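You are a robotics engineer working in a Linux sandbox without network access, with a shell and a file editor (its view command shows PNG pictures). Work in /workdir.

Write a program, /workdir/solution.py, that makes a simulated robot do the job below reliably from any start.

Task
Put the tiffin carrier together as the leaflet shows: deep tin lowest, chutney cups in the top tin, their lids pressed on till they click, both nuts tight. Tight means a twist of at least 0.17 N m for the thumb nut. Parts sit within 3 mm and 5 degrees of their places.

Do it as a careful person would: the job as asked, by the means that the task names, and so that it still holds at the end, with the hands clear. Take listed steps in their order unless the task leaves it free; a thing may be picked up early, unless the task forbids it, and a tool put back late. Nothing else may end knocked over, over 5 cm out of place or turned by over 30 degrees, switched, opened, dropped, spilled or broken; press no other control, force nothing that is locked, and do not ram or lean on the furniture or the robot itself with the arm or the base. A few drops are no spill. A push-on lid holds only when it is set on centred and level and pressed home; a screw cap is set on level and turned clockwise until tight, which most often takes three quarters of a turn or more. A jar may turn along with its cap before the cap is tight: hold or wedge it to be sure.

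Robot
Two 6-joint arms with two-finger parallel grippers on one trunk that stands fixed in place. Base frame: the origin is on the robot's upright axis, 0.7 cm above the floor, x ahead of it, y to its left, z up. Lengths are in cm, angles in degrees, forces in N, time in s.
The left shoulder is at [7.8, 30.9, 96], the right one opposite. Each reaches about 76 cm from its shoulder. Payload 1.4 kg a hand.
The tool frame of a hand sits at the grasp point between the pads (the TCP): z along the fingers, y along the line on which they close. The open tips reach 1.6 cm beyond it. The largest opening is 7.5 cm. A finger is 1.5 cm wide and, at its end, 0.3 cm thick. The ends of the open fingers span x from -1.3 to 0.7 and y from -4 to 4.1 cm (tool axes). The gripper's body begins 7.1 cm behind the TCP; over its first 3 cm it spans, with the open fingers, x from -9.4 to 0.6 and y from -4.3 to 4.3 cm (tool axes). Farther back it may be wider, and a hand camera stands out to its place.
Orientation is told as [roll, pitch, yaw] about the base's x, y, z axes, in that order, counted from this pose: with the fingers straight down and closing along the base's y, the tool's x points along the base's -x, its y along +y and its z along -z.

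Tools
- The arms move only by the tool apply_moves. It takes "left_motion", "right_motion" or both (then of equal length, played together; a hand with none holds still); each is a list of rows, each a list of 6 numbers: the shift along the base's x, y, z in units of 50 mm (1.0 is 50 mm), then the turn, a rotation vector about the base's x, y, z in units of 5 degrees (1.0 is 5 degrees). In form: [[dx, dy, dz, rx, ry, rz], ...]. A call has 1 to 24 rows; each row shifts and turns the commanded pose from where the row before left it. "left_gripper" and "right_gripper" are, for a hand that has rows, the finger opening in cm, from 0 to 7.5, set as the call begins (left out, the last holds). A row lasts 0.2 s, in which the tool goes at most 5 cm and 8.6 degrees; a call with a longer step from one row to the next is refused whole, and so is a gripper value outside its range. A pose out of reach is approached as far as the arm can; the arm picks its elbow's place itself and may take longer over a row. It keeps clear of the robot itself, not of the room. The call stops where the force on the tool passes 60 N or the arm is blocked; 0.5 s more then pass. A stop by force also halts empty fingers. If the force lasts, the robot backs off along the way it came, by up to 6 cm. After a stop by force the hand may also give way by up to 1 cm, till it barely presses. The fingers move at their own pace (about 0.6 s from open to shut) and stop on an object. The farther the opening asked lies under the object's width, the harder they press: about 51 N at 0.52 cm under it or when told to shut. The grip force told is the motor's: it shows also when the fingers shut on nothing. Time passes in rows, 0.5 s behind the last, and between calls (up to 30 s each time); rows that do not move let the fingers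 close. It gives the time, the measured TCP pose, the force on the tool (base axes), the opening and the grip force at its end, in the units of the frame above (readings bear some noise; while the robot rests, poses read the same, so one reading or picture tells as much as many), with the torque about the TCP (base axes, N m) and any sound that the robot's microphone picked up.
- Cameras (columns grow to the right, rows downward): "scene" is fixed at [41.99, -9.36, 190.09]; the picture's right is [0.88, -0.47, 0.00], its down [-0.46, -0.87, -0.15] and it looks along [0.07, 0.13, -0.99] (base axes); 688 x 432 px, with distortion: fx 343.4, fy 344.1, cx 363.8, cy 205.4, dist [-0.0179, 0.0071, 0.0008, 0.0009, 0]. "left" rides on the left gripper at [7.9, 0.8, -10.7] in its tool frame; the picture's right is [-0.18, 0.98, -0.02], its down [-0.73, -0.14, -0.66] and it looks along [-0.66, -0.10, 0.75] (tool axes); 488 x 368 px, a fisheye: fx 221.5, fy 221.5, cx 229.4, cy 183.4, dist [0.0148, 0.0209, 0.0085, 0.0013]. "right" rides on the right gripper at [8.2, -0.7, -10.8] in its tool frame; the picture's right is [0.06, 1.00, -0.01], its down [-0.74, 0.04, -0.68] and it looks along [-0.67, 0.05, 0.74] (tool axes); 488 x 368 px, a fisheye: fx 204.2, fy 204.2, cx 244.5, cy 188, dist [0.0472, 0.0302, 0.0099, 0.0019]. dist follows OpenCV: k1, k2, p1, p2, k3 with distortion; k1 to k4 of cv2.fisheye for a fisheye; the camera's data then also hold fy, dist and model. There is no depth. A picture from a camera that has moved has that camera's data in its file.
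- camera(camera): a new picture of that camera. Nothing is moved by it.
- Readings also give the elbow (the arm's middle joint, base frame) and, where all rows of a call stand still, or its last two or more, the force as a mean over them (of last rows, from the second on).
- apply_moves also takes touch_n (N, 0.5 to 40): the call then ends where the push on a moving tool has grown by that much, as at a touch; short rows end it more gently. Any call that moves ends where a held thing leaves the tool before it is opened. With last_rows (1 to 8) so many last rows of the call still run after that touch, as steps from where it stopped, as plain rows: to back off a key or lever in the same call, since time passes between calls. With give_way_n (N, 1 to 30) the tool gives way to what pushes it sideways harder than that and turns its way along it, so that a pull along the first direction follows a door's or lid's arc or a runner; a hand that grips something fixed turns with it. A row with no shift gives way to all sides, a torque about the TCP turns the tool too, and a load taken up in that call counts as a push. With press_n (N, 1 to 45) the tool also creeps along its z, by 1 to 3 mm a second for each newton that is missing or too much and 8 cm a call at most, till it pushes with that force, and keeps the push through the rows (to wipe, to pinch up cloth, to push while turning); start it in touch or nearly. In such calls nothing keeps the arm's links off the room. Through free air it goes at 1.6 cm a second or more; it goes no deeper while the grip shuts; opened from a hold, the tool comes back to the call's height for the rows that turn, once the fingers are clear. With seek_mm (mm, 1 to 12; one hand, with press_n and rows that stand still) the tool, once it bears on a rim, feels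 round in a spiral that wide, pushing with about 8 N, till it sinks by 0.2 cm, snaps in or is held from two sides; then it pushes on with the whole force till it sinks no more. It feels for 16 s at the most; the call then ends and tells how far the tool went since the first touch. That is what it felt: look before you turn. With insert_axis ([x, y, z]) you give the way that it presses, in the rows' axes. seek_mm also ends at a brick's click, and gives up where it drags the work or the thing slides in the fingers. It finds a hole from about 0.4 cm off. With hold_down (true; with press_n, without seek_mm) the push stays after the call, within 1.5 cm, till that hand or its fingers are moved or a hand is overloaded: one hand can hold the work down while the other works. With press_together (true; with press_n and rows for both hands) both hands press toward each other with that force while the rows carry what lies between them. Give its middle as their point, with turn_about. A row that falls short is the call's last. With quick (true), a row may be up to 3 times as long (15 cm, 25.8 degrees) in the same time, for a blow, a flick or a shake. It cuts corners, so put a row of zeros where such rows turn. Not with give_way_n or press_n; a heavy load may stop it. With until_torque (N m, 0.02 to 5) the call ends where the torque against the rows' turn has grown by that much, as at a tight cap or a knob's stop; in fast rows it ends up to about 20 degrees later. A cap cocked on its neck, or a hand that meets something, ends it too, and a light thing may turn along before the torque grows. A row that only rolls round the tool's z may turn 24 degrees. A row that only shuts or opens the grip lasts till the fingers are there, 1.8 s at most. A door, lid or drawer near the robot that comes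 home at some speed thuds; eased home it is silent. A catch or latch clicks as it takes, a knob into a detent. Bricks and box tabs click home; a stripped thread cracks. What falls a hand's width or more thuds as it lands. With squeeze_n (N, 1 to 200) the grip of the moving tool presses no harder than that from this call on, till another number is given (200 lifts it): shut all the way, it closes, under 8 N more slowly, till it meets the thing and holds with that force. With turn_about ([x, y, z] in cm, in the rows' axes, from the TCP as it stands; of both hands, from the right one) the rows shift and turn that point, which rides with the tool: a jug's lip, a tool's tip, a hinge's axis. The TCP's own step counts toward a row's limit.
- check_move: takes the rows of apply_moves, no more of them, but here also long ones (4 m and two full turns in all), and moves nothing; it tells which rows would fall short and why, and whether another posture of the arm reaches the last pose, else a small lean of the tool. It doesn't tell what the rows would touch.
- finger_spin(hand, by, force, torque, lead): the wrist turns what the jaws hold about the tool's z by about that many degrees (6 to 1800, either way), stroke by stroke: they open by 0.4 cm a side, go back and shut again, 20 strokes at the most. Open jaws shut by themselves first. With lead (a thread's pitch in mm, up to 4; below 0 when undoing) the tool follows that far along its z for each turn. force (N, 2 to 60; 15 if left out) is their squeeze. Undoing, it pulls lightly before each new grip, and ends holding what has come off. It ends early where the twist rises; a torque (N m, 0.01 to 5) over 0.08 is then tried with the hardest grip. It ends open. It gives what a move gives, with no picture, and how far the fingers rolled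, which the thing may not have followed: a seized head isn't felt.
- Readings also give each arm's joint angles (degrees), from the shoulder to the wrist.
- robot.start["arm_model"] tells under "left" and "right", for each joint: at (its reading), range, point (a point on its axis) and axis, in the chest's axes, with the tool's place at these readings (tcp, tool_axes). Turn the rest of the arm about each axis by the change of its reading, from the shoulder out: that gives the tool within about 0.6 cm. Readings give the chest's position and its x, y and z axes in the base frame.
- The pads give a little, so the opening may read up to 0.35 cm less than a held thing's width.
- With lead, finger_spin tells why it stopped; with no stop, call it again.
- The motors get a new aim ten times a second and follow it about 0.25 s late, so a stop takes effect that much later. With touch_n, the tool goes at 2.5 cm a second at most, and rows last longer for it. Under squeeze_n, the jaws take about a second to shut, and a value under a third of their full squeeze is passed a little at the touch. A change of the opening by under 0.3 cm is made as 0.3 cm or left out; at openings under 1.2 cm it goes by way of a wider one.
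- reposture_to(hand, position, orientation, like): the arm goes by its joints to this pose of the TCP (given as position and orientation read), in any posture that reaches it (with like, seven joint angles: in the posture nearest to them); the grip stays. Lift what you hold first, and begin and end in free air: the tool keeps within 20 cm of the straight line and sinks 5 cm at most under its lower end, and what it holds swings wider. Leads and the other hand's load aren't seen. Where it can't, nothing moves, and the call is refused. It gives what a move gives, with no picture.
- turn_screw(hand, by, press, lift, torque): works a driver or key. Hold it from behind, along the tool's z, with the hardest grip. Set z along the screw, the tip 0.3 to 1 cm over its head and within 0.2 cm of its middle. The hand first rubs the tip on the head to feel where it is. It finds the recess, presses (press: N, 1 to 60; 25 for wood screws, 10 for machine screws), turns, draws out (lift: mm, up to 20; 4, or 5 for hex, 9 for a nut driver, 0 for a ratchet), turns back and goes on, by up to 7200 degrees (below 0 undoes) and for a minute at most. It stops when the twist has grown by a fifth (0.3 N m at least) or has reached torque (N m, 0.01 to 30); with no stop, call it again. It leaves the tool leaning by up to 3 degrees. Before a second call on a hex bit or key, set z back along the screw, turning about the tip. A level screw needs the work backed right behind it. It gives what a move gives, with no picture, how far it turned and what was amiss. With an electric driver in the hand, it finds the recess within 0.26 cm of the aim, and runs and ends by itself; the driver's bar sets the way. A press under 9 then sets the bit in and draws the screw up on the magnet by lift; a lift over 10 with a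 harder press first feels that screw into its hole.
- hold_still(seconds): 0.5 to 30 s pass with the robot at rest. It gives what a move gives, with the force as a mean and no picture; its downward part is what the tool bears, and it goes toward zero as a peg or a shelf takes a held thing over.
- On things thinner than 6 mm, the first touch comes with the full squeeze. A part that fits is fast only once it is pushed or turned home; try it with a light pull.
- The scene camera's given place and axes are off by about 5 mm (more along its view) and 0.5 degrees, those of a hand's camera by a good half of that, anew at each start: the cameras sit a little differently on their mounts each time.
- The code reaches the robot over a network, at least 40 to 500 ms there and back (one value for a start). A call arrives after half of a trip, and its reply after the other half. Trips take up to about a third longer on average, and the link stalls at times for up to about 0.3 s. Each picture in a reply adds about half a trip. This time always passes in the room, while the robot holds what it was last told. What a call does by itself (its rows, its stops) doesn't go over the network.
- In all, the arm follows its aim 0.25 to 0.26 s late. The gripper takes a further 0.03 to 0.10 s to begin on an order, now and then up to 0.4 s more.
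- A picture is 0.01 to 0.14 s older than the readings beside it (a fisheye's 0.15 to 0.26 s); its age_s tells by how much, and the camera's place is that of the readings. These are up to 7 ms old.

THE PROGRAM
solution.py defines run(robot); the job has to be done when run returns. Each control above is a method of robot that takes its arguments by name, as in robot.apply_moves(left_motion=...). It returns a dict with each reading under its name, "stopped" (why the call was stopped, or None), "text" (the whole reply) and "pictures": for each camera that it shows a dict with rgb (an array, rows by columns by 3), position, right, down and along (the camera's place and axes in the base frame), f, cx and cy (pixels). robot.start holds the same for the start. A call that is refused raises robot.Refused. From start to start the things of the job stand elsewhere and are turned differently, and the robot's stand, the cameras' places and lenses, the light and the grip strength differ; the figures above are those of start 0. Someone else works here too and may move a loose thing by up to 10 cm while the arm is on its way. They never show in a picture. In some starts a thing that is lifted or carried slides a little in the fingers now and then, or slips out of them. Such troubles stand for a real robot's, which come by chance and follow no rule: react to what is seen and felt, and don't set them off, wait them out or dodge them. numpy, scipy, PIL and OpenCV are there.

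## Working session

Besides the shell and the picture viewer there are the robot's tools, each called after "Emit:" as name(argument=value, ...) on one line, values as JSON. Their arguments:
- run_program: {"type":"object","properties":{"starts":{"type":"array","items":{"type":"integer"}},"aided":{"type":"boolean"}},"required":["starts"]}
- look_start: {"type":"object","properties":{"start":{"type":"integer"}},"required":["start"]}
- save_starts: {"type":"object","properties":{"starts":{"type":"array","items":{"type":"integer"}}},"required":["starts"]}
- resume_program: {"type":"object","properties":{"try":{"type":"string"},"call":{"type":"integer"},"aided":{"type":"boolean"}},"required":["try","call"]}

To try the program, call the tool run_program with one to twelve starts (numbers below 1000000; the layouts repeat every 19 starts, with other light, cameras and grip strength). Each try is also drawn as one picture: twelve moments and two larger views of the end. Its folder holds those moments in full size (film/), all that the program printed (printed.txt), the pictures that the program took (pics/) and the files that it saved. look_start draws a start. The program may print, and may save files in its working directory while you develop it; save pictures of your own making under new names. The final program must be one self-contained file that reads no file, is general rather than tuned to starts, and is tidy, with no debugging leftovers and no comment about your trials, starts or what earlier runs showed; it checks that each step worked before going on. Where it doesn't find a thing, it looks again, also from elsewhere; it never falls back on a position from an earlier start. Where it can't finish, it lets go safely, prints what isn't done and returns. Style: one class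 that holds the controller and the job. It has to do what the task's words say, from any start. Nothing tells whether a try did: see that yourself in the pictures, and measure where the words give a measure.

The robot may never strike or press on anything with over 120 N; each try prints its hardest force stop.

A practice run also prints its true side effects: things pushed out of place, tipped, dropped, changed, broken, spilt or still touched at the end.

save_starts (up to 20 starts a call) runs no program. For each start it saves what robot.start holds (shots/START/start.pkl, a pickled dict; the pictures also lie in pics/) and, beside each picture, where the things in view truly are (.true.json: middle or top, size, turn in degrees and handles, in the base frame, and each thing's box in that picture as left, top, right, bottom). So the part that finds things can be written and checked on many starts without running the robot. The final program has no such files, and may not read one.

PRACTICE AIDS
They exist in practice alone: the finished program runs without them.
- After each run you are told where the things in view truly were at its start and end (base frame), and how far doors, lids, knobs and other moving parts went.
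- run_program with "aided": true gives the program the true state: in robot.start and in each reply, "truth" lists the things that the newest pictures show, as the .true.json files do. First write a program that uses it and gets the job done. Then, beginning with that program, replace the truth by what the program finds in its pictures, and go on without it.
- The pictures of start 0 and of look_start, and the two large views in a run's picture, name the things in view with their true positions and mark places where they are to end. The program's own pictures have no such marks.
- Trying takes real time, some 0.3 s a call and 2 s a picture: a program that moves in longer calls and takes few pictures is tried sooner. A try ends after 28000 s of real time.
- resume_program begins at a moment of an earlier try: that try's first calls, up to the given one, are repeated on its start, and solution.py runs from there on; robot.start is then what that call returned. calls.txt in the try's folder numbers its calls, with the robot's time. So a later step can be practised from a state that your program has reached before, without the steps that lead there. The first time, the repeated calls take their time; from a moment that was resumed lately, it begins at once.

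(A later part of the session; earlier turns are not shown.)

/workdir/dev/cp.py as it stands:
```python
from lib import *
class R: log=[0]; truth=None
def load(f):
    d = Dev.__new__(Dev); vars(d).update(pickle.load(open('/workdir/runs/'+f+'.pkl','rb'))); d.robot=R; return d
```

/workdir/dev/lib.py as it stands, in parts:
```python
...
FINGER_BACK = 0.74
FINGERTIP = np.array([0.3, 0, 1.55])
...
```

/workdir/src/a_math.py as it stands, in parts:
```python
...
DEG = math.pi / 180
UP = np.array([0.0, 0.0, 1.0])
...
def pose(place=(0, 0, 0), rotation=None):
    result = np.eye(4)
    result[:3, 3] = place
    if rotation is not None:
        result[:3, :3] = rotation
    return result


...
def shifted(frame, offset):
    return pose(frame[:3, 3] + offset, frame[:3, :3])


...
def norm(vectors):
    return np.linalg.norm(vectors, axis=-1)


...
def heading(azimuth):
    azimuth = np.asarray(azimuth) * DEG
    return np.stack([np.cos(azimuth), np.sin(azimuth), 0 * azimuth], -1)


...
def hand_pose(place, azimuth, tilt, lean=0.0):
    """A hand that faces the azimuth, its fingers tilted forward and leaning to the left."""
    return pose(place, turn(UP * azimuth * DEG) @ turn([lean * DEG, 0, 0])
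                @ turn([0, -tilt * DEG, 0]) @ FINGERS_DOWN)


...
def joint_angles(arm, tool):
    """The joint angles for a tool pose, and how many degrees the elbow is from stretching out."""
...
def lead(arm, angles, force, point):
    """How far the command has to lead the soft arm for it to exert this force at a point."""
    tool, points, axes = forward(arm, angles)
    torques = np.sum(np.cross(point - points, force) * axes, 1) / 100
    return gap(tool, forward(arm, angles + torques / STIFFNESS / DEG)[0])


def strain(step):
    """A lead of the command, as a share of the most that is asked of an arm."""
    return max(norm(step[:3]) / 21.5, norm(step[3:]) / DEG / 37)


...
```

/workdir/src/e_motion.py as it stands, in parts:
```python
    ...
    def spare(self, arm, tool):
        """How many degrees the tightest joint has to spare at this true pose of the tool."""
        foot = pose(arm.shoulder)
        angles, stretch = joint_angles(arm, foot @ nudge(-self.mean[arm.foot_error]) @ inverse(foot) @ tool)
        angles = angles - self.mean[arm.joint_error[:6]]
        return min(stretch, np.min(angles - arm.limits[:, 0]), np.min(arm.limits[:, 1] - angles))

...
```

View /workdir/v/a.png

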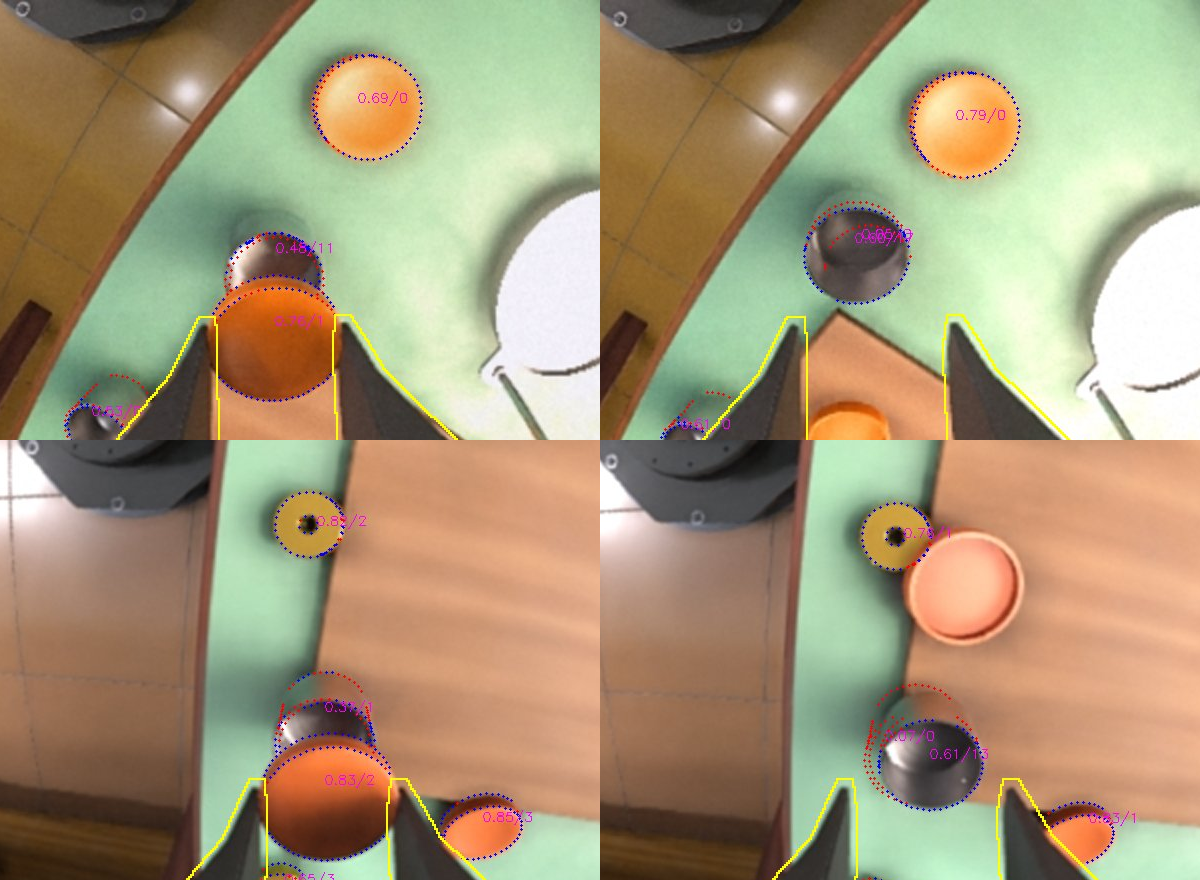

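```bash
cd /workdir/dev; grep "!!" ../runs/026_start5/out.txt; grep -h "of 0.60" ../runs/026_*/out.txt | cut -c1-100; cat > t28.py <<'EOF'
from cp import *
d=load('022_start10/cp_cups'); arm=d.right
for r in range(42,66,2):
    top=arm.foot*[1,1,0]+r*heading(30)+87.8*UP; out=[]
    for tilt in range(0,60):
        tool=hand_pose(top,30,tilt)@pose([-min(FINGER_BACK, 0.1 + tilt / 15), 0, -FINGERTIP[2]])
        if min(d.spare(arm,tool),d.spare(arm,shifted(tool,2*UP)))>3: break
    a=joint_angles(arm,tool)[0]
    for rho in (0,.08,.15):
        f=max(f for f in range(5,90) if strain(lead(arm,a,f*(rho*heading(30)-UP),top))<1); l=lead(arm,a,f*(rho*heading(30)-UP),top)
        out.append('%d N (%.0f cm %.0f deg)'%(f,norm(l[:3]),norm(l[3:])/DEG))
    print(r,tilt,*out)
EOF
python3 t28.py
```

```text
[122]  !! stopped in row 1 (right hand): the force on the tool passed its limit at 80 N (the readings are from after the stop); the commanded pose is now the measured one heard: snap | stopped in row 1 (right hand): the force on the tool passed its limit at 80 N (the readings are from after the stop); the commanded pose is now the measured one
[81]     lower 0.23 of 0.60 in 16 calls miss [0.04 0.13] lag [0.26 0.13 1.51]
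[176]     lower 0.12 of 0.60 in 17 calls miss [ 0.53 -0.03] lag [ 0.87 -0.09  1.56]
[82]     lower 0.55 of 0.60 in 18 calls miss [0.05 0.17] lag [0.12 0.11 1.29]
[164]     lower 0.57 of 0.60 in 14 calls miss [0.06 0.17] lag [0.19 0.18 0.73]
[82]     lower 0.88 of 0.60 in 17 calls miss [ 0.15 -0.13] lag [ 0.22 -0.13  0.49]
[167]     lower 0.57 of 0.60 in 14 calls miss [-0.04 -0.04] lag [0.02 0.04 0.36]
[86]     lower 0.60 of 0.60 in 17 calls miss [0.56 0.2 ] lag [0.53 0.19 1.03]
[81]     lower 0.21 of 0.60 in 17 calls miss [0.1  0.13] lag [0.27 0.14 1.53]
[159]     lower 0.74 of 0.60 in 17 calls miss [0.13 0.01] lag [0.11 0.05 0.43]
[81]     lower 0.34 of 0.60 in 17 calls miss [-0.1  -0.06] lag [-0.17  0.03  1.19]
[78]     lower 0.63 of 0.60 in 14 calls miss [ 0.15 -0.01] lag [ 0.22 -0.04  0.24]
[160]     lower 0.78 of 0.60 in 16 calls miss [0.14 0.13] lag [0.28 0.24 0.44]
[81]     lower 0.60 of 0.60 in 16 calls miss [ 0.06 -0.03] lag [0.07 0.01 0.41]
[161]     lower 0.43 of 0.60 in 16 calls miss [0.2  0.06] lag [ 0.2  -0.01  1.31]
42 0 78 N (21 cm 14 deg) 77 N (21 cm 3 deg) 76 N (21 cm 6 deg)
44 3 73 N (21 cm 19 deg) 73 N (21 cm 9 deg) 73 N (21 cm 1 deg)
46 7 67 N (21 cm 25 deg) 69 N (21 cm 17 deg) 69 N (21 cm 8 deg)
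48 12 61 N (21 cm 32 deg) 63 N (21 cm 25 deg) 65 N (21 cm 17 deg)
50 16 54 N (21 cm 36 deg) 57 N (21 cm 30 deg) 59 N (21 cm 24 deg)
52 20 46 N (20 cm 36 deg) 51 N (21 cm 33 deg) 53 N (21 cm 28 deg)
54 24 40 N (20 cm 37 deg) 45 N (21 cm 35 deg) 47 N (21 cm 31 deg)
56 28 35 N (20 cm 37 deg) 40 N (21 cm 37 deg) 42 N (21 cm 34 deg)
58 33 30 N (20 cm 36 deg) 34 N (21 cm 36 deg) 36 N (21 cm 35 deg)
60 37 27 N (20 cm 36 deg) 30 N (21 cm 36 deg) 32 N (21 cm 35 deg)
62 41 25 N (20 cm 36 deg) 27 N (21 cm 36 deg) 29 N (21 cm 35 deg)
64 45 23 N (21 cm 36 deg) 25 N (21 cm 36 deg) 26 N (21 cm 35 deg)
```

```bash
cd /workdir; ls; wc -l src/*.py dev/*.py | tail -80; cat dev/build.sh
```

```text
dev
pics
runs
shots
solution.py
src
start0
v
   186 src/a_math.py
   242 src/b_shapes.py
   159 src/c_vision.py
   279 src/d_estimate.py
   214 src/e_motion.py
    62 src/f_grasp.py
    35 src/g_survey.py
   132 src/h_handle.py
    57 src/i_press.py
    47 src/j_screw.py
    25 dev/armpart.py
     4 dev/cp.py
     7 dev/ed.py
    58 dev/fit0.py
    74 dev/geo.py
    44 dev/kin.py
  1551 dev/lib.py
    15 dev/mont.py
    12 dev/pic.py
    10 dev/q.py
    41 dev/replay.py
    11 dev/show.py
    15 dev/t1.py
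    19 dev/t10.py
     6 dev/t11.py
    11 dev/t12.py
    25 dev/t13.py
    13 dev/t14.py
    32 dev/t15.py
    14 dev/t16.py
    25 dev/t17.py
    13 dev/t18.py
     4 dev/t19.py
    45 dev/t2.py
    34 dev/t20.py
    18 dev/t21.py
     6 dev/t22.py
    28 dev/t23.py
    19 dev/t24.py
    12 dev/t25.py
    15 dev/t26.py
    11 dev/t27.py
    12 dev/t28.py
     7 dev/t3.py
    12 dev/t4.py
    21 dev/t5.py
    43 dev/t6.py
    80 dev/t7.py
    16 dev/t8.py
    47 dev/t9.py
   138 dev/tail.py
     8 dev/tr.py
    50 dev/vis0.py
    34 dev/x1.py
    40 dev/x10.py
    61 dev/x11.py
   122 dev/x12.py
   111 dev/x13.py
    71 dev/x14.py
    47 dev/x15.py
    49 dev/x2.py
    22 dev/x3.py
    47 dev/x4.py
    27 dev/x5.py
    59 dev/x6.py
    48 dev/x7.py
    33 dev/x8.py
    87 dev/x9.py
    30 dev/xb.py
    37 dev/xbase.py
    24 dev/xbase2.py
  5013 total
#!/bin/bash
# usage: build.sh [experiment file]  -> solution.py ; lib.py is always the dev library
cd /workdir
cat src/[a-y]_*.py dev/tail.py > dev/lib.py
if [ -n "$1" ]; then cat dev/lib.py "$1" > solution.py; else cat src/[a-z]_*.py > solution.py; fi
```

```bash
cd /workdir; cat src/a_math.py src/b_shapes.py
```

```text
"""Put a tiffin carrier together with two arms.

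One Gaussian estimate holds the arms' errors, the cameras' places and the pose of every part. Each
picture improves it by fitting the parts' outlines. Grasps and paths are planned on that estimate,
and every step is checked by eye or by feel before the next one begins.
Lengths are in cm. Angles are in degrees, except in twists, which are in radians.
"""
import itertools
import math
from types import SimpleNamespace as Record

import cv2
import numpy as np
from scipy.spatial.transform import Rotation

DEG = math.pi / 180
UP = np.array([0.0, 0.0, 1.0])
FINGERS_DOWN = np.diag([-1.0, 1.0, -1.0])


# ---------------------------------------------------------------- poses

def turn(vector):
    return cv2.Rodrigues(np.array(vector, float))[0]


def turn_vector(rotation):
    return Rotation.from_matrix(rotation).as_rotvec()


def pose(place=(0, 0, 0), rotation=None):
    result = np.eye(4)
    result[:3, 3] = place
    if rotation is not None:
        result[:3, :3] = rotation
    return result


def level(place, yaw=0.0):
    return pose(place, turn(UP * yaw * DEG))


def nudge(twist):
    return pose(twist[:3], turn(twist[3:6]))


def inverse(frame):
    return pose(-frame[:3, 3] @ frame[:3, :3], frame[:3, :3].T)


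def carry(frame, points):
    return np.asarray(points) @ frame[:3, :3].T + frame[:3, 3]


def shifted(frame, offset):
    return pose(frame[:3, 3] + offset, frame[:3, :3])


def gap(start, end):
    """The shift and the turn, both in base axes, that lead from one pose to another."""
    return np.r_[end[:3, 3] - start[:3, 3], turn_vector(end[:3, :3] @ start[:3, :3].T)]


def advanced(frame, step):
    return pose(frame[:3, 3] + step[:3], turn(step[3:]) @ frame[:3, :3])


def adjoint(frame):
    """Maps a twist in the frame's own axes to a twist about the base's origin."""
    rotation = frame[:3, :3]
    result = np.zeros((6, 6))
    result[:3, :3] = result[3:, 3:] = rotation
    result[:3, 3:] = np.cross(frame[:3, 3], rotation.T).T
    return result


def norm(vectors):
    return np.linalg.norm(vectors, axis=-1)


def unit(vectors):
    return vectors / (norm(vectors)[..., None] + 1e-12)


def heading(azimuth):
    azimuth = np.asarray(azimuth) * DEG
    return np.stack([np.cos(azimuth), np.sin(azimuth), 0 * azimuth], -1)


def bearing(vector):
    return math.degrees(math.atan2(vector[1], vector[0]))


def wrapped(angle, period=360):
    return (angle + period / 2) % period - period / 2


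def slant(frame):
    return math.degrees(math.acos(min(1.0, max(-1.0, frame[2, 2]))))


def hand_pose(place, azimuth, tilt, lean=0.0):
    """A hand that faces the azimuth, its fingers tilted forward and leaning to the left."""
    return pose(place, turn(UP * azimuth * DEG) @ turn([lean * DEG, 0, 0])
                @ turn([0, -tilt * DEG, 0]) @ FINGERS_DOWN)


def tip_pose(tip, azimuth, tilt, lean=0.0):
    """A hand with its fingertips at a point. A tilted finger reaches deepest with its near corner."""
    return hand_pose(tip, azimuth, tilt, lean) @ pose([-min(FINGER_BACK, 0.1 + tilt / 45), 0, -FINGERTIP[2]])


def way_out(tool):
    """The steepest way up along the pads' faces, as the shift for 1 cm of height."""
    way = UP - tool[2, 1] * tool[:3, 1]
    return way / way[2]


# ---------------------------------------------------------------- arm kinematics

def forward(arm, angles):
    """The tool's pose at these joint angles, and a point and a direction of each joint's axis."""
    frame, points, axes = np.eye(4), [], []
    for point, axis, angle in zip(arm.points, arm.axes, angles - arm.at):
        point, axis = carry(frame, point), frame[:3, :3] @ axis
        rotation = turn(axis * angle * DEG)
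        frame = pose(point - rotation @ point, rotation) @ frame
        points.append(point)
        axes.append(axis)
    return frame @ arm.tool_at, np.array(points), np.array(axes)


def measure_links(arm):
    """Reads the link lengths off the arm's model, in a posture that lays them all in one plane."""
    tool, points, axes = forward(arm, np.array([0.0, 0, 90, 90, 90, 0]))
    forearm = points[3] - points[2]
    arm.foot, arm.shoulder, arm.mirror = points[0], points[1], np.sign(axes[0, 2])
    arm.upper, arm.lower = norm(points[2] - points[1]), norm(forearm)
    arm.crook = math.atan2(forearm[2], forearm[0])
    arm.drop = points[3, 2] - points[4, 2]
    arm.wrist = carry(inverse(tool), [points[5, 0], points[5, 1], points[4, 2]])


def joint_angles(arm, tool):
    """The joint angles for a tool pose, and how many degrees the elbow is from stretching out."""
    wrist = carry(tool, arm.wrist)
    swing = bearing(wrist - arm.foot)
    local = turn(UP * -swing * DEG) @ tool[:3, :3]
    pitch = math.atan2(local[0, 2], local[2, 2]) % (2 * math.pi)
    yaw = math.asin(min(1.0, max(-1.0, local[1, 2])))
    out = norm((wrist - arm.foot)[:2]) - (arm.shoulder - arm.foot)[0] - arm.drop * math.sin(pitch)
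    rise = wrist[2] - arm.shoulder[2] - arm.drop * math.cos(pitch)
    cosine = (out ** 2 + rise ** 2 - arm.upper ** 2 - arm.lower ** 2) / (2 * arm.upper * arm.lower)
    bend = math.acos(min(1.0, max(-1.0, cosine)))
    lift = math.atan2(out, rise) - math.atan2(arm.lower * math.sin(bend), arm.upper + arm.lower * math.cos(bend))
    hinge = np.array([math.cos(pitch), 0, -math.sin(pitch)])
    roll = math.atan2(-hinge @ local[:, 1], hinge @ local[:, 0])
    elbow = bend + arm.crook
    angles = np.array([swing * DEG * arm.mirror, lift, elbow, pitch - lift - elbow,
                       math.pi / 2 - yaw * arm.mirror, roll * arm.mirror]) / DEG
    return angles, bend / DEG - 18 - 500 * max(0.0, cosine - 1)


def lead(arm, angles, force, point):
    """How far the command has to lead the soft arm for it to exert this force at a point."""
    tool, points, axes = forward(arm, angles)
    torques = np.sum(np.cross(point - points, force) * axes, 1) / 100
    return gap(tool, forward(arm, angles + torques / STIFFNESS / DEG)[0])


def strain(step):
    """A lead of the command, as a share of the most that is asked of an arm."""
    return max(norm(step[:3]) / 21.5, norm(step[3:]) / DEG / 37)


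def error_terms(angles, tool, points, axes):
    """What each joint's error may consist of: an offset, a wave over its turn, and sag."""
    weight = np.cross((tool[:3, 3] + points[5]) / 2 - points, -UP) / 50
    return np.hstack([np.diag(term) for term in (np.ones(6), np.sin(angles * DEG), np.cos(angles * DEG),
                                                 np.sum(weight * axes, 1))])


STIFFNESS = np.array([80, 80, 80, 10, 10, 10])  # of the joints, in N m a radian
ERROR_SPREADS = [0.1, 0.2, 0.2, 2.5, 0.8, 2.0] + 2 * [0.15, 0.2, 0.15, 0.2, 0.7, 0.2] + [0, 0.4, 0.4, 1.6, 1.0, 0]


# ---------------------------------------------------------------- shapes of the parts and of the hand

SPAN = 6.95  # from the carrier's axis to a rod
TINS = ('deep tin', 'shallow tin', 'top tin')
HEIGHT = {'frame': 16.0, 'deep tin': 5.6, 'shallow tin': 3.85, 'top tin': 5.0, 'tiffin lid': 2.48,
          'handle': 4.93, 'cup': 3.1, 'cup lid': 0.87, 'nut': 1.35}
# How high each part sits on the finished carrier.
STACK = {'deep tin': 0.95, 'shallow tin': 6.17, 'top tin': 9.67, 'tiffin lid': 14.1, 'handle': 14.87, 'nut': 15.2}
FRAME = Record(disc=5.8, top=1.27, rod=0.275, tab=1.14, tab_end=8.0, tab_top=0.3)
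TIN = Record(rim=5.86, mouth=5.62, wall=5.6, band=1.2, floor=0.7, floor_edge=5.55, lug_drop=0.81, lug=0.81, hole=0.37)
SEAT = Record(out=2.9, inner=2.03, outer=2.25, top=1.12)
LID = Record(rim=5.84, top=0.78, dish=4.33, dish_top=0.72, lug_top=0.77, knob=0.9)
HANDLE = Record(tab_top=0.32, half=1.01, hole=0.35, post=3.45, post_half=0.72, bar=0.68, bar_level=4.22)
CUP = Record(rim=1.95, mouth=1.78, wall=1.9)
CAP = Record(rim=2.13, foot=2.13)
NUT = Record(head=1.22, neck=0.5, boss=0.65, hole=0.33)
# The points by which a part is lined up: the holes for the rods, or else its middle.
MARKS = {kind: np.array([[SPAN, 0, z], [-SPAN, 0, z]]) for kind, z in (
    *((tin, HEIGHT[tin] - TIN.lug_drop) for tin in TINS), ('tiffin lid', LID.lug_top), ('handle', HANDLE.tab_top))}
MARKS.update({kind: np.zeros((1, 3)) for kind in ('cup', 'cup lid', 'nut')})
# How wide a part is where it is held, and how hard it is squeezed.
GRIPS = {**dict.fromkeys(TINS, (0.27, 200)), 'frame': (0.5, 200), 'tiffin lid': (1.9, 200), 'handle': (1.5, 200),
         'cup': (0.45, 15), 'cup lid': (4.1, 14), 'nut': (2.4, 25)}
TILTS = (0, 10, 18, 25, 31, 37, 43, 49, 54)  # by which the fingers may point forward
NUT_OPENING = 3.9
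HAND_GAP = 4.0  # between the two hands
RELEASE = 0.7  # by how much the fingers open to let go
# Cross-sections of a finger, as its z, its thickness and the x of its far edge.
FINGER = np.array([(1.55, 0.2, -0.55), (-1.4, 0.66, -2.9), (-5.13, 2.22, -5.9), (-6.4, 2.38, -7.0)])
FINGER_BACK = 0.74
FINGERTIP = np.array([0.3, 0, 1.55])


def arc(centre, radius, step, sign=0, middle=0.0, half=180.0):
    """Points and tangents of a level arc. Sign 1 tells that its inside is brighter, -1 its outside."""
    count = max(4, round(2 * half * DEG * round(radius, 1) / step))
    out = heading(middle + half * ((2 * np.arange(count) + 1) / count - 1))
    return np.asarray(centre) + radius * out, np.cross(UP, out), sign, 1.0


def line(start, end, step):
    start, run = np.array(start, float), np.subtract(end, start)
    count = max(2, round(round(float(norm(run)), 1) / step))
    return start + np.outer((np.arange(count) + 0.5) / count, run), np.tile(unit(run), (count, 1)), 0, 1.0


def flanks(start, end, radius, eye, step):
    """The two lines that bound a cylinder, seen from the eye."""
    start, end = np.array(start, float), np.array(end, float)
    axis = unit(end - start)
    sight = eye - start - axis * ((eye - start) @ axis)
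    near = min(0.9, radius / norm(sight))
    offsets = [radius * unit(near * unit(sight) + side * math.sqrt(1 - near ** 2) * np.cross(axis, unit(sight)))
               for side in (1, -1)]
    return [line(start + offset, end + offset, step) for offset in offsets]


def faint(edges, trust=0.35):
    """Marks edges that often fail to show, as where steel mirrors what lies around it."""
    return [(*edge[:3], trust) for edge in edges]


def seat_places():
    return SEAT.out * heading([30, 150, 270])


def outline(kind, eye, step):
    """The edges that a part may show to an eye, in the part's own axes."""
    facing, top = bearing(eye), HEIGHT[kind]

    def rim(radius, z, sign=0):
        return arc([0, 0, z], radius, step, sign)

    def foot(radius, z, half=60):
        return arc([0, 0, z], radius, step, 0, facing, half)

    def wall(radius, low, high):
        return flanks([0, 0, low], [0, 0, high], radius, eye, step)

    def lugs(z, radius, hole, half=115):
        return [edge for side in (1, -1) for edge in (
            arc([side * SPAN, 0, z], radius, 0.6 * step, 0, 90 - 90 * side, half),
            arc([side * SPAN, 0, z], hole, 0.6 * step))]

    if kind == 'frame':
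        edges = [rim(FRAME.disc, FRAME.top)] + faint([foot(FRAME.disc, 0, 50)])
        for side in (1, -1):
            x, z = side * SPAN, FRAME.tab_top
            edges += flanks([x, 0, 1.2], [x, 0, 12], FRAME.rod, eye, 1.5 * step)
            edges += flanks([x, 0, 12], [x, 0, top - 0.1], FRAME.rod, eye, 0.7 * step)
            edges += [arc([x, 0, top], 0.8 * FRAME.rod, step, 0, bearing([x, 0, 0] - eye), 40),
                      line([side * FRAME.tab_end, -0.6, z], [side * FRAME.tab_end, 0.6, z], step)]
            edges += [line([side * 6, y, z], [side * 7.5, y, z], step) for y in (FRAME.tab, -FRAME.tab)]
        return edges
    if kind in TINS:
        edges = [rim(TIN.rim, top, 1), rim(TIN.mouth, top, -1)] + lugs(top - TIN.lug_drop, TIN.lug, TIN.hole)
        edges += faint([foot(TIN.rim, top - TIN.band, 55), arc([0, 0, TIN.floor], TIN.floor_edge, 2 * step)], 0.2)
        edges += faint([foot(TIN.wall, 0, 55)] + wall(TIN.wall, 0.4, top - TIN.band - 0.2))
        if kind == 'top tin':
            edges += faint([arc(seat + z * UP, radius, step, sign, bearing(eye - seat) + side, 85)
                            for seat in seat_places() for radius, z, sign, side in (
                                (SEAT.inner, SEAT.top, 1, 0), (SEAT.outer, TIN.floor, -1, 0),
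                                (SEAT.inner, TIN.floor, 1, 180), (SEAT.outer, SEAT.top, -1, 180))])
        return edges
    if kind == 'tiffin lid':
        return ([rim(LID.rim, LID.top), rim(LID.dish, LID.dish_top), rim(LID.knob, top)]
                + wall(LID.knob, 1.5, top - 0.15) + lugs(LID.lug_top, TIN.lug, TIN.hole))
    if kind == 'handle':
        z = HANDLE.tab_top
        edges = lugs(z, HANDLE.half, HANDLE.hole, 90)
        edges += flanks([-3.2, 0, HANDLE.bar_level], [3.2, 0, HANDLE.bar_level], HANDLE.bar, eye, step)
        for side, flank in itertools.product((1, -1), repeat=2):
            x, y = side * HANDLE.post, flank * HANDLE.post_half
            edges += [line([side * 3.7, flank * HANDLE.half, z], [side * 6.3, flank * HANDLE.half, z], step),
                      line([x, y, 0.5], [x, y, top - 0.2], step), line([x, 0, top], [x, y, top], step)]
        return edges
    if kind == 'cup':
        return ([rim(CUP.rim, top, 1), rim(CUP.mouth, top, -1)]
                + faint([foot(CUP.wall, 0)] + wall(CUP.wall, 0.2, top - 0.3), 0.6))
    if kind == 'cup lid':
        return [rim(CAP.rim, top), foot(CAP.foot, 0, 70)] + wall(CAP.foot, 0.1, top - 0.1)
    return [rim(NUT.head, top), foot(NUT.head, NUT.neck, 70), rim(NUT.hole, top)] + wall(NUT.head, NUT.neck, top)


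def solids(kind):
    """A part as upright tubes: x, y, inner radius, outer radius, lowest z and highest z."""
    top = HEIGHT[kind]

    def pair(x, *tube):
        return [(x, 0, *tube), (-x, 0, *tube)]

    if kind == 'frame':
        tubes = [(0, 0, 0, 5.7, 0, 1.0)] + pair(SPAN, 0, FRAME.rod, 0, top) + pair(SPAN, 0, 1.05, 0, 0.25)
    elif kind in TINS:
        tubes = [(0, 0, 5.5, 5.6, 0, top - 0.03), (0, 0, 5.6, 5.78, top - 1, top - 0.03), (0, 0, 0, 5.5, 0, 0.55)]
        tubes += pair(SPAN, 0.4, 0.75, top - 1, top - 0.85)
    elif kind == 'tiffin lid':
        tubes = [(0, 0, 0, 5.7, 0, 0.65), (0, 0, 0, 0.8, 0.65, top - 0.05)] + pair(SPAN, 0.4, 0.75, 0.6, 0.72)
    elif kind == 'handle':
        tubes = [(x, 0, 0, 0.55, 3.7, 4.75) for x in np.linspace(-3, 3, 9)]
        tubes += [(x, y, 0, 0.15, 0, 4.8) for x in (3.45, -3.45) for y in (-0.5, -0.25, 0, 0.25, 0.5)]
        tubes += pair(4.5, 0, 0.9, 0, 0.25) + pair(5.7, 0, 0.9, 0, 0.25) + pair(SPAN, 0.4, 0.9, 0, 0.25)
    elif kind == 'cup':
        tubes = [(0, 0, 1.8, 1.87, 0, top - 0.03), (0, 0, 0, 1.8, 0, 0.1)]
    elif kind == 'cup lid':
        tubes = [(0, 0, 0, 2.08, 0, top - 0.05)]
    else:
        tubes = [(0, 0, 0, 1.17, NUT.neck, top - 0.03), (0, 0, 0, NUT.boss, 0, NUT.neck)]
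    return np.array(tubes, float)


SOLIDS = {kind: solids(kind) for kind in HEIGHT}
RADIUS = {kind: np.max(norm(tubes[:, :2]) + tubes[:, 3]) for kind, tubes in SOLIDS.items()}


def hidden(points, eye, tubes):
    """Which points lie behind the tubes, seen from the eye."""
    sight = (eye - points)[:, None]
    start = points[:, None, :2] - tubes[:, :2]
    skip = 0.2 / norm(sight)
    inner, outer, low, high = tubes[:, 2:].T
    square, along = np.sum(sight[..., :2] ** 2, -1) + 1e-9, np.sum(start * sight[..., :2], -1)
    root = along ** 2 - square * (np.sum(start ** 2, -1) - outer ** 2)
    result = False
    for side in (1, -1):
        reach = (side * np.sqrt(root.clip(0)) - along) / square
        z = points[:, 2:] + reach * sight[..., 2]
        result = result | (root > 0) & (reach > skip) & (reach < 1) & (z > low) & (z < high)
    reach = (high - points[:, 2:]) / (sight[..., 2] + 1e-9)
    radius = norm(start + reach[..., None] * sight[..., :2])
    return np.any(result | (reach > skip) & (reach < 1) & (radius >= inner) & (radius < outer), 1)


def distance_to(points, tubes):
    """How far each point is from the nearest tube."""
    inner, outer, low, high = tubes[:, 2:].T
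    radius = np.hypot(points[:, :1] - tubes[:, 0], points[:, 1:2] - tubes[:, 1])
    sideways = np.maximum(radius - outer, inner - radius).clip(0)
    upright = np.maximum(points[:, 2:] - high, low - points[:, 2:]).clip(0)
    return np.hypot(sideways, upright).min(1)


def obstacle(frame, tubes):
    """Tubes at a pose, with a ball around them."""
    low, high = tubes[:, 4].min(), tubes[:, 5].max()
    radius = math.hypot((high - low) / 2, np.max(norm(tubes[:, :2]) + tubes[:, 3]))
    return inverse(frame), tubes, carry(frame, (low + high) / 2 * UP), radius


def skin(tubes):
    """Points all over the tubes."""
    return np.vstack([arc([x, y, z], outer, 0.6)[0] for x, y, _, outer, low, high in tubes
                      for z in np.linspace(low, high, 1 + round(high - low))])


def finger_outline(width, eye):
    """The fingers' edges as their own camera sees them, in the tool's axes."""
    edges = []
    for side in (1, -1):
        back = [[FINGER_BACK, side * (width / 2 + y), z] for y, z in ((0.22, 1.05), (0.66, -1.4), (2.22, -5.13))]
        edges += [line(start, end, 0.25) for start, end in zip(back, back[1:])]
        edges.append(line([FINGER_BACK, side * width / 2, 1.3], [FINGER_BACK, side * (width / 2 + 0.15), 1.3], 1))
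        if width > 3.5 and width / 2 - side * eye[1] > 1:
            edges.append(line([-1.2, side * (width / 2 - 0.05), 0.43], [-4.9, side * (width / 2 + 0.17), -3.63], 0.3))
    return edges


def hand_blocks(width, mount):
    """The hand as blocks in the tool's axes, each given by its corners, indexed along its three sides."""
    def box(xs, ys, zs):
        return np.array(list(itertools.product(xs, ys, zs)), float).reshape(2, 2, 2, 3)

    blocks = [np.array([[[[x, side * (width / 2 + y), z] for y in (0, thick)] for x in (FINGER_BACK, far)]
                        for z, thick, far in sections])
              for side in (1, -1) for sections in zip(FINGER, FINGER[1:])]
    blocks += [box((-9.4, 0.7), (-4.4, 4.4), (-6.6, -10)), box((-7.6, -1.2), (-3.2, 3.2), (-10, -20)),
               box((-9.5, 0.7), (-5.2, 5.2), (-18, -30))]
    camera = carry(mount, box((-1.3, 1.3), (-1.3, 1.3), (-2.4, 0.2)))
    stalk = box((0, 1), (-0.5, 0.5), (-0.5, 0.5))
    stalk[0] += [-1.5, 0, -12.2]
    stalk[1] += camera.mean((0, 1, 2)) - [1, 0, 0]
    return blocks + [camera, stalk]


def hand_tubes(width, mount):
    """The hand and its wrist, more roughly, as tubes along the tool's z."""
    tubes = [(x, side * (width / 2 + y), 0, radius, low, high) for side in (1, -1) for x, y, radius, low, high in (
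        (-0.3, 0.1, 0.9, -1, 1.6), (-1.2, 0.3, 1.7, -3.5, -1), (-2.5, 0.6, 3.0, -6.6, -3.5))]
    x, y, z = mount[:3, 3]
    return np.array(tubes + [(-4.4, 0, 0, 6.0, -10, -6.6), (-4.4, 0, 0, 4.0, -14, -10), (-4.4, 0, 0, 6.5, -28, -14),
                             (x + 0.7, y, 0, 1.8, z - 2.5, z + 1), (x / 2, y, 0, x / 2, z - 2, z - 0.5)])


def block_surface(corners, spacing):
    """Points on the faces of a block."""
    counts = [2 + int(norm(np.diff(corners, axis=axis)).max() / spacing) for axis in range(3)]
    weights = [np.linspace([1, 0], [0, 1], count) for count in counts]
    outside = np.ones(counts, bool)
    outside[1:-1, 1:-1, 1:-1] = False
    return np.einsum('ai,bj,ck,ijkd->abcd', *weights, corners)[outside]
```

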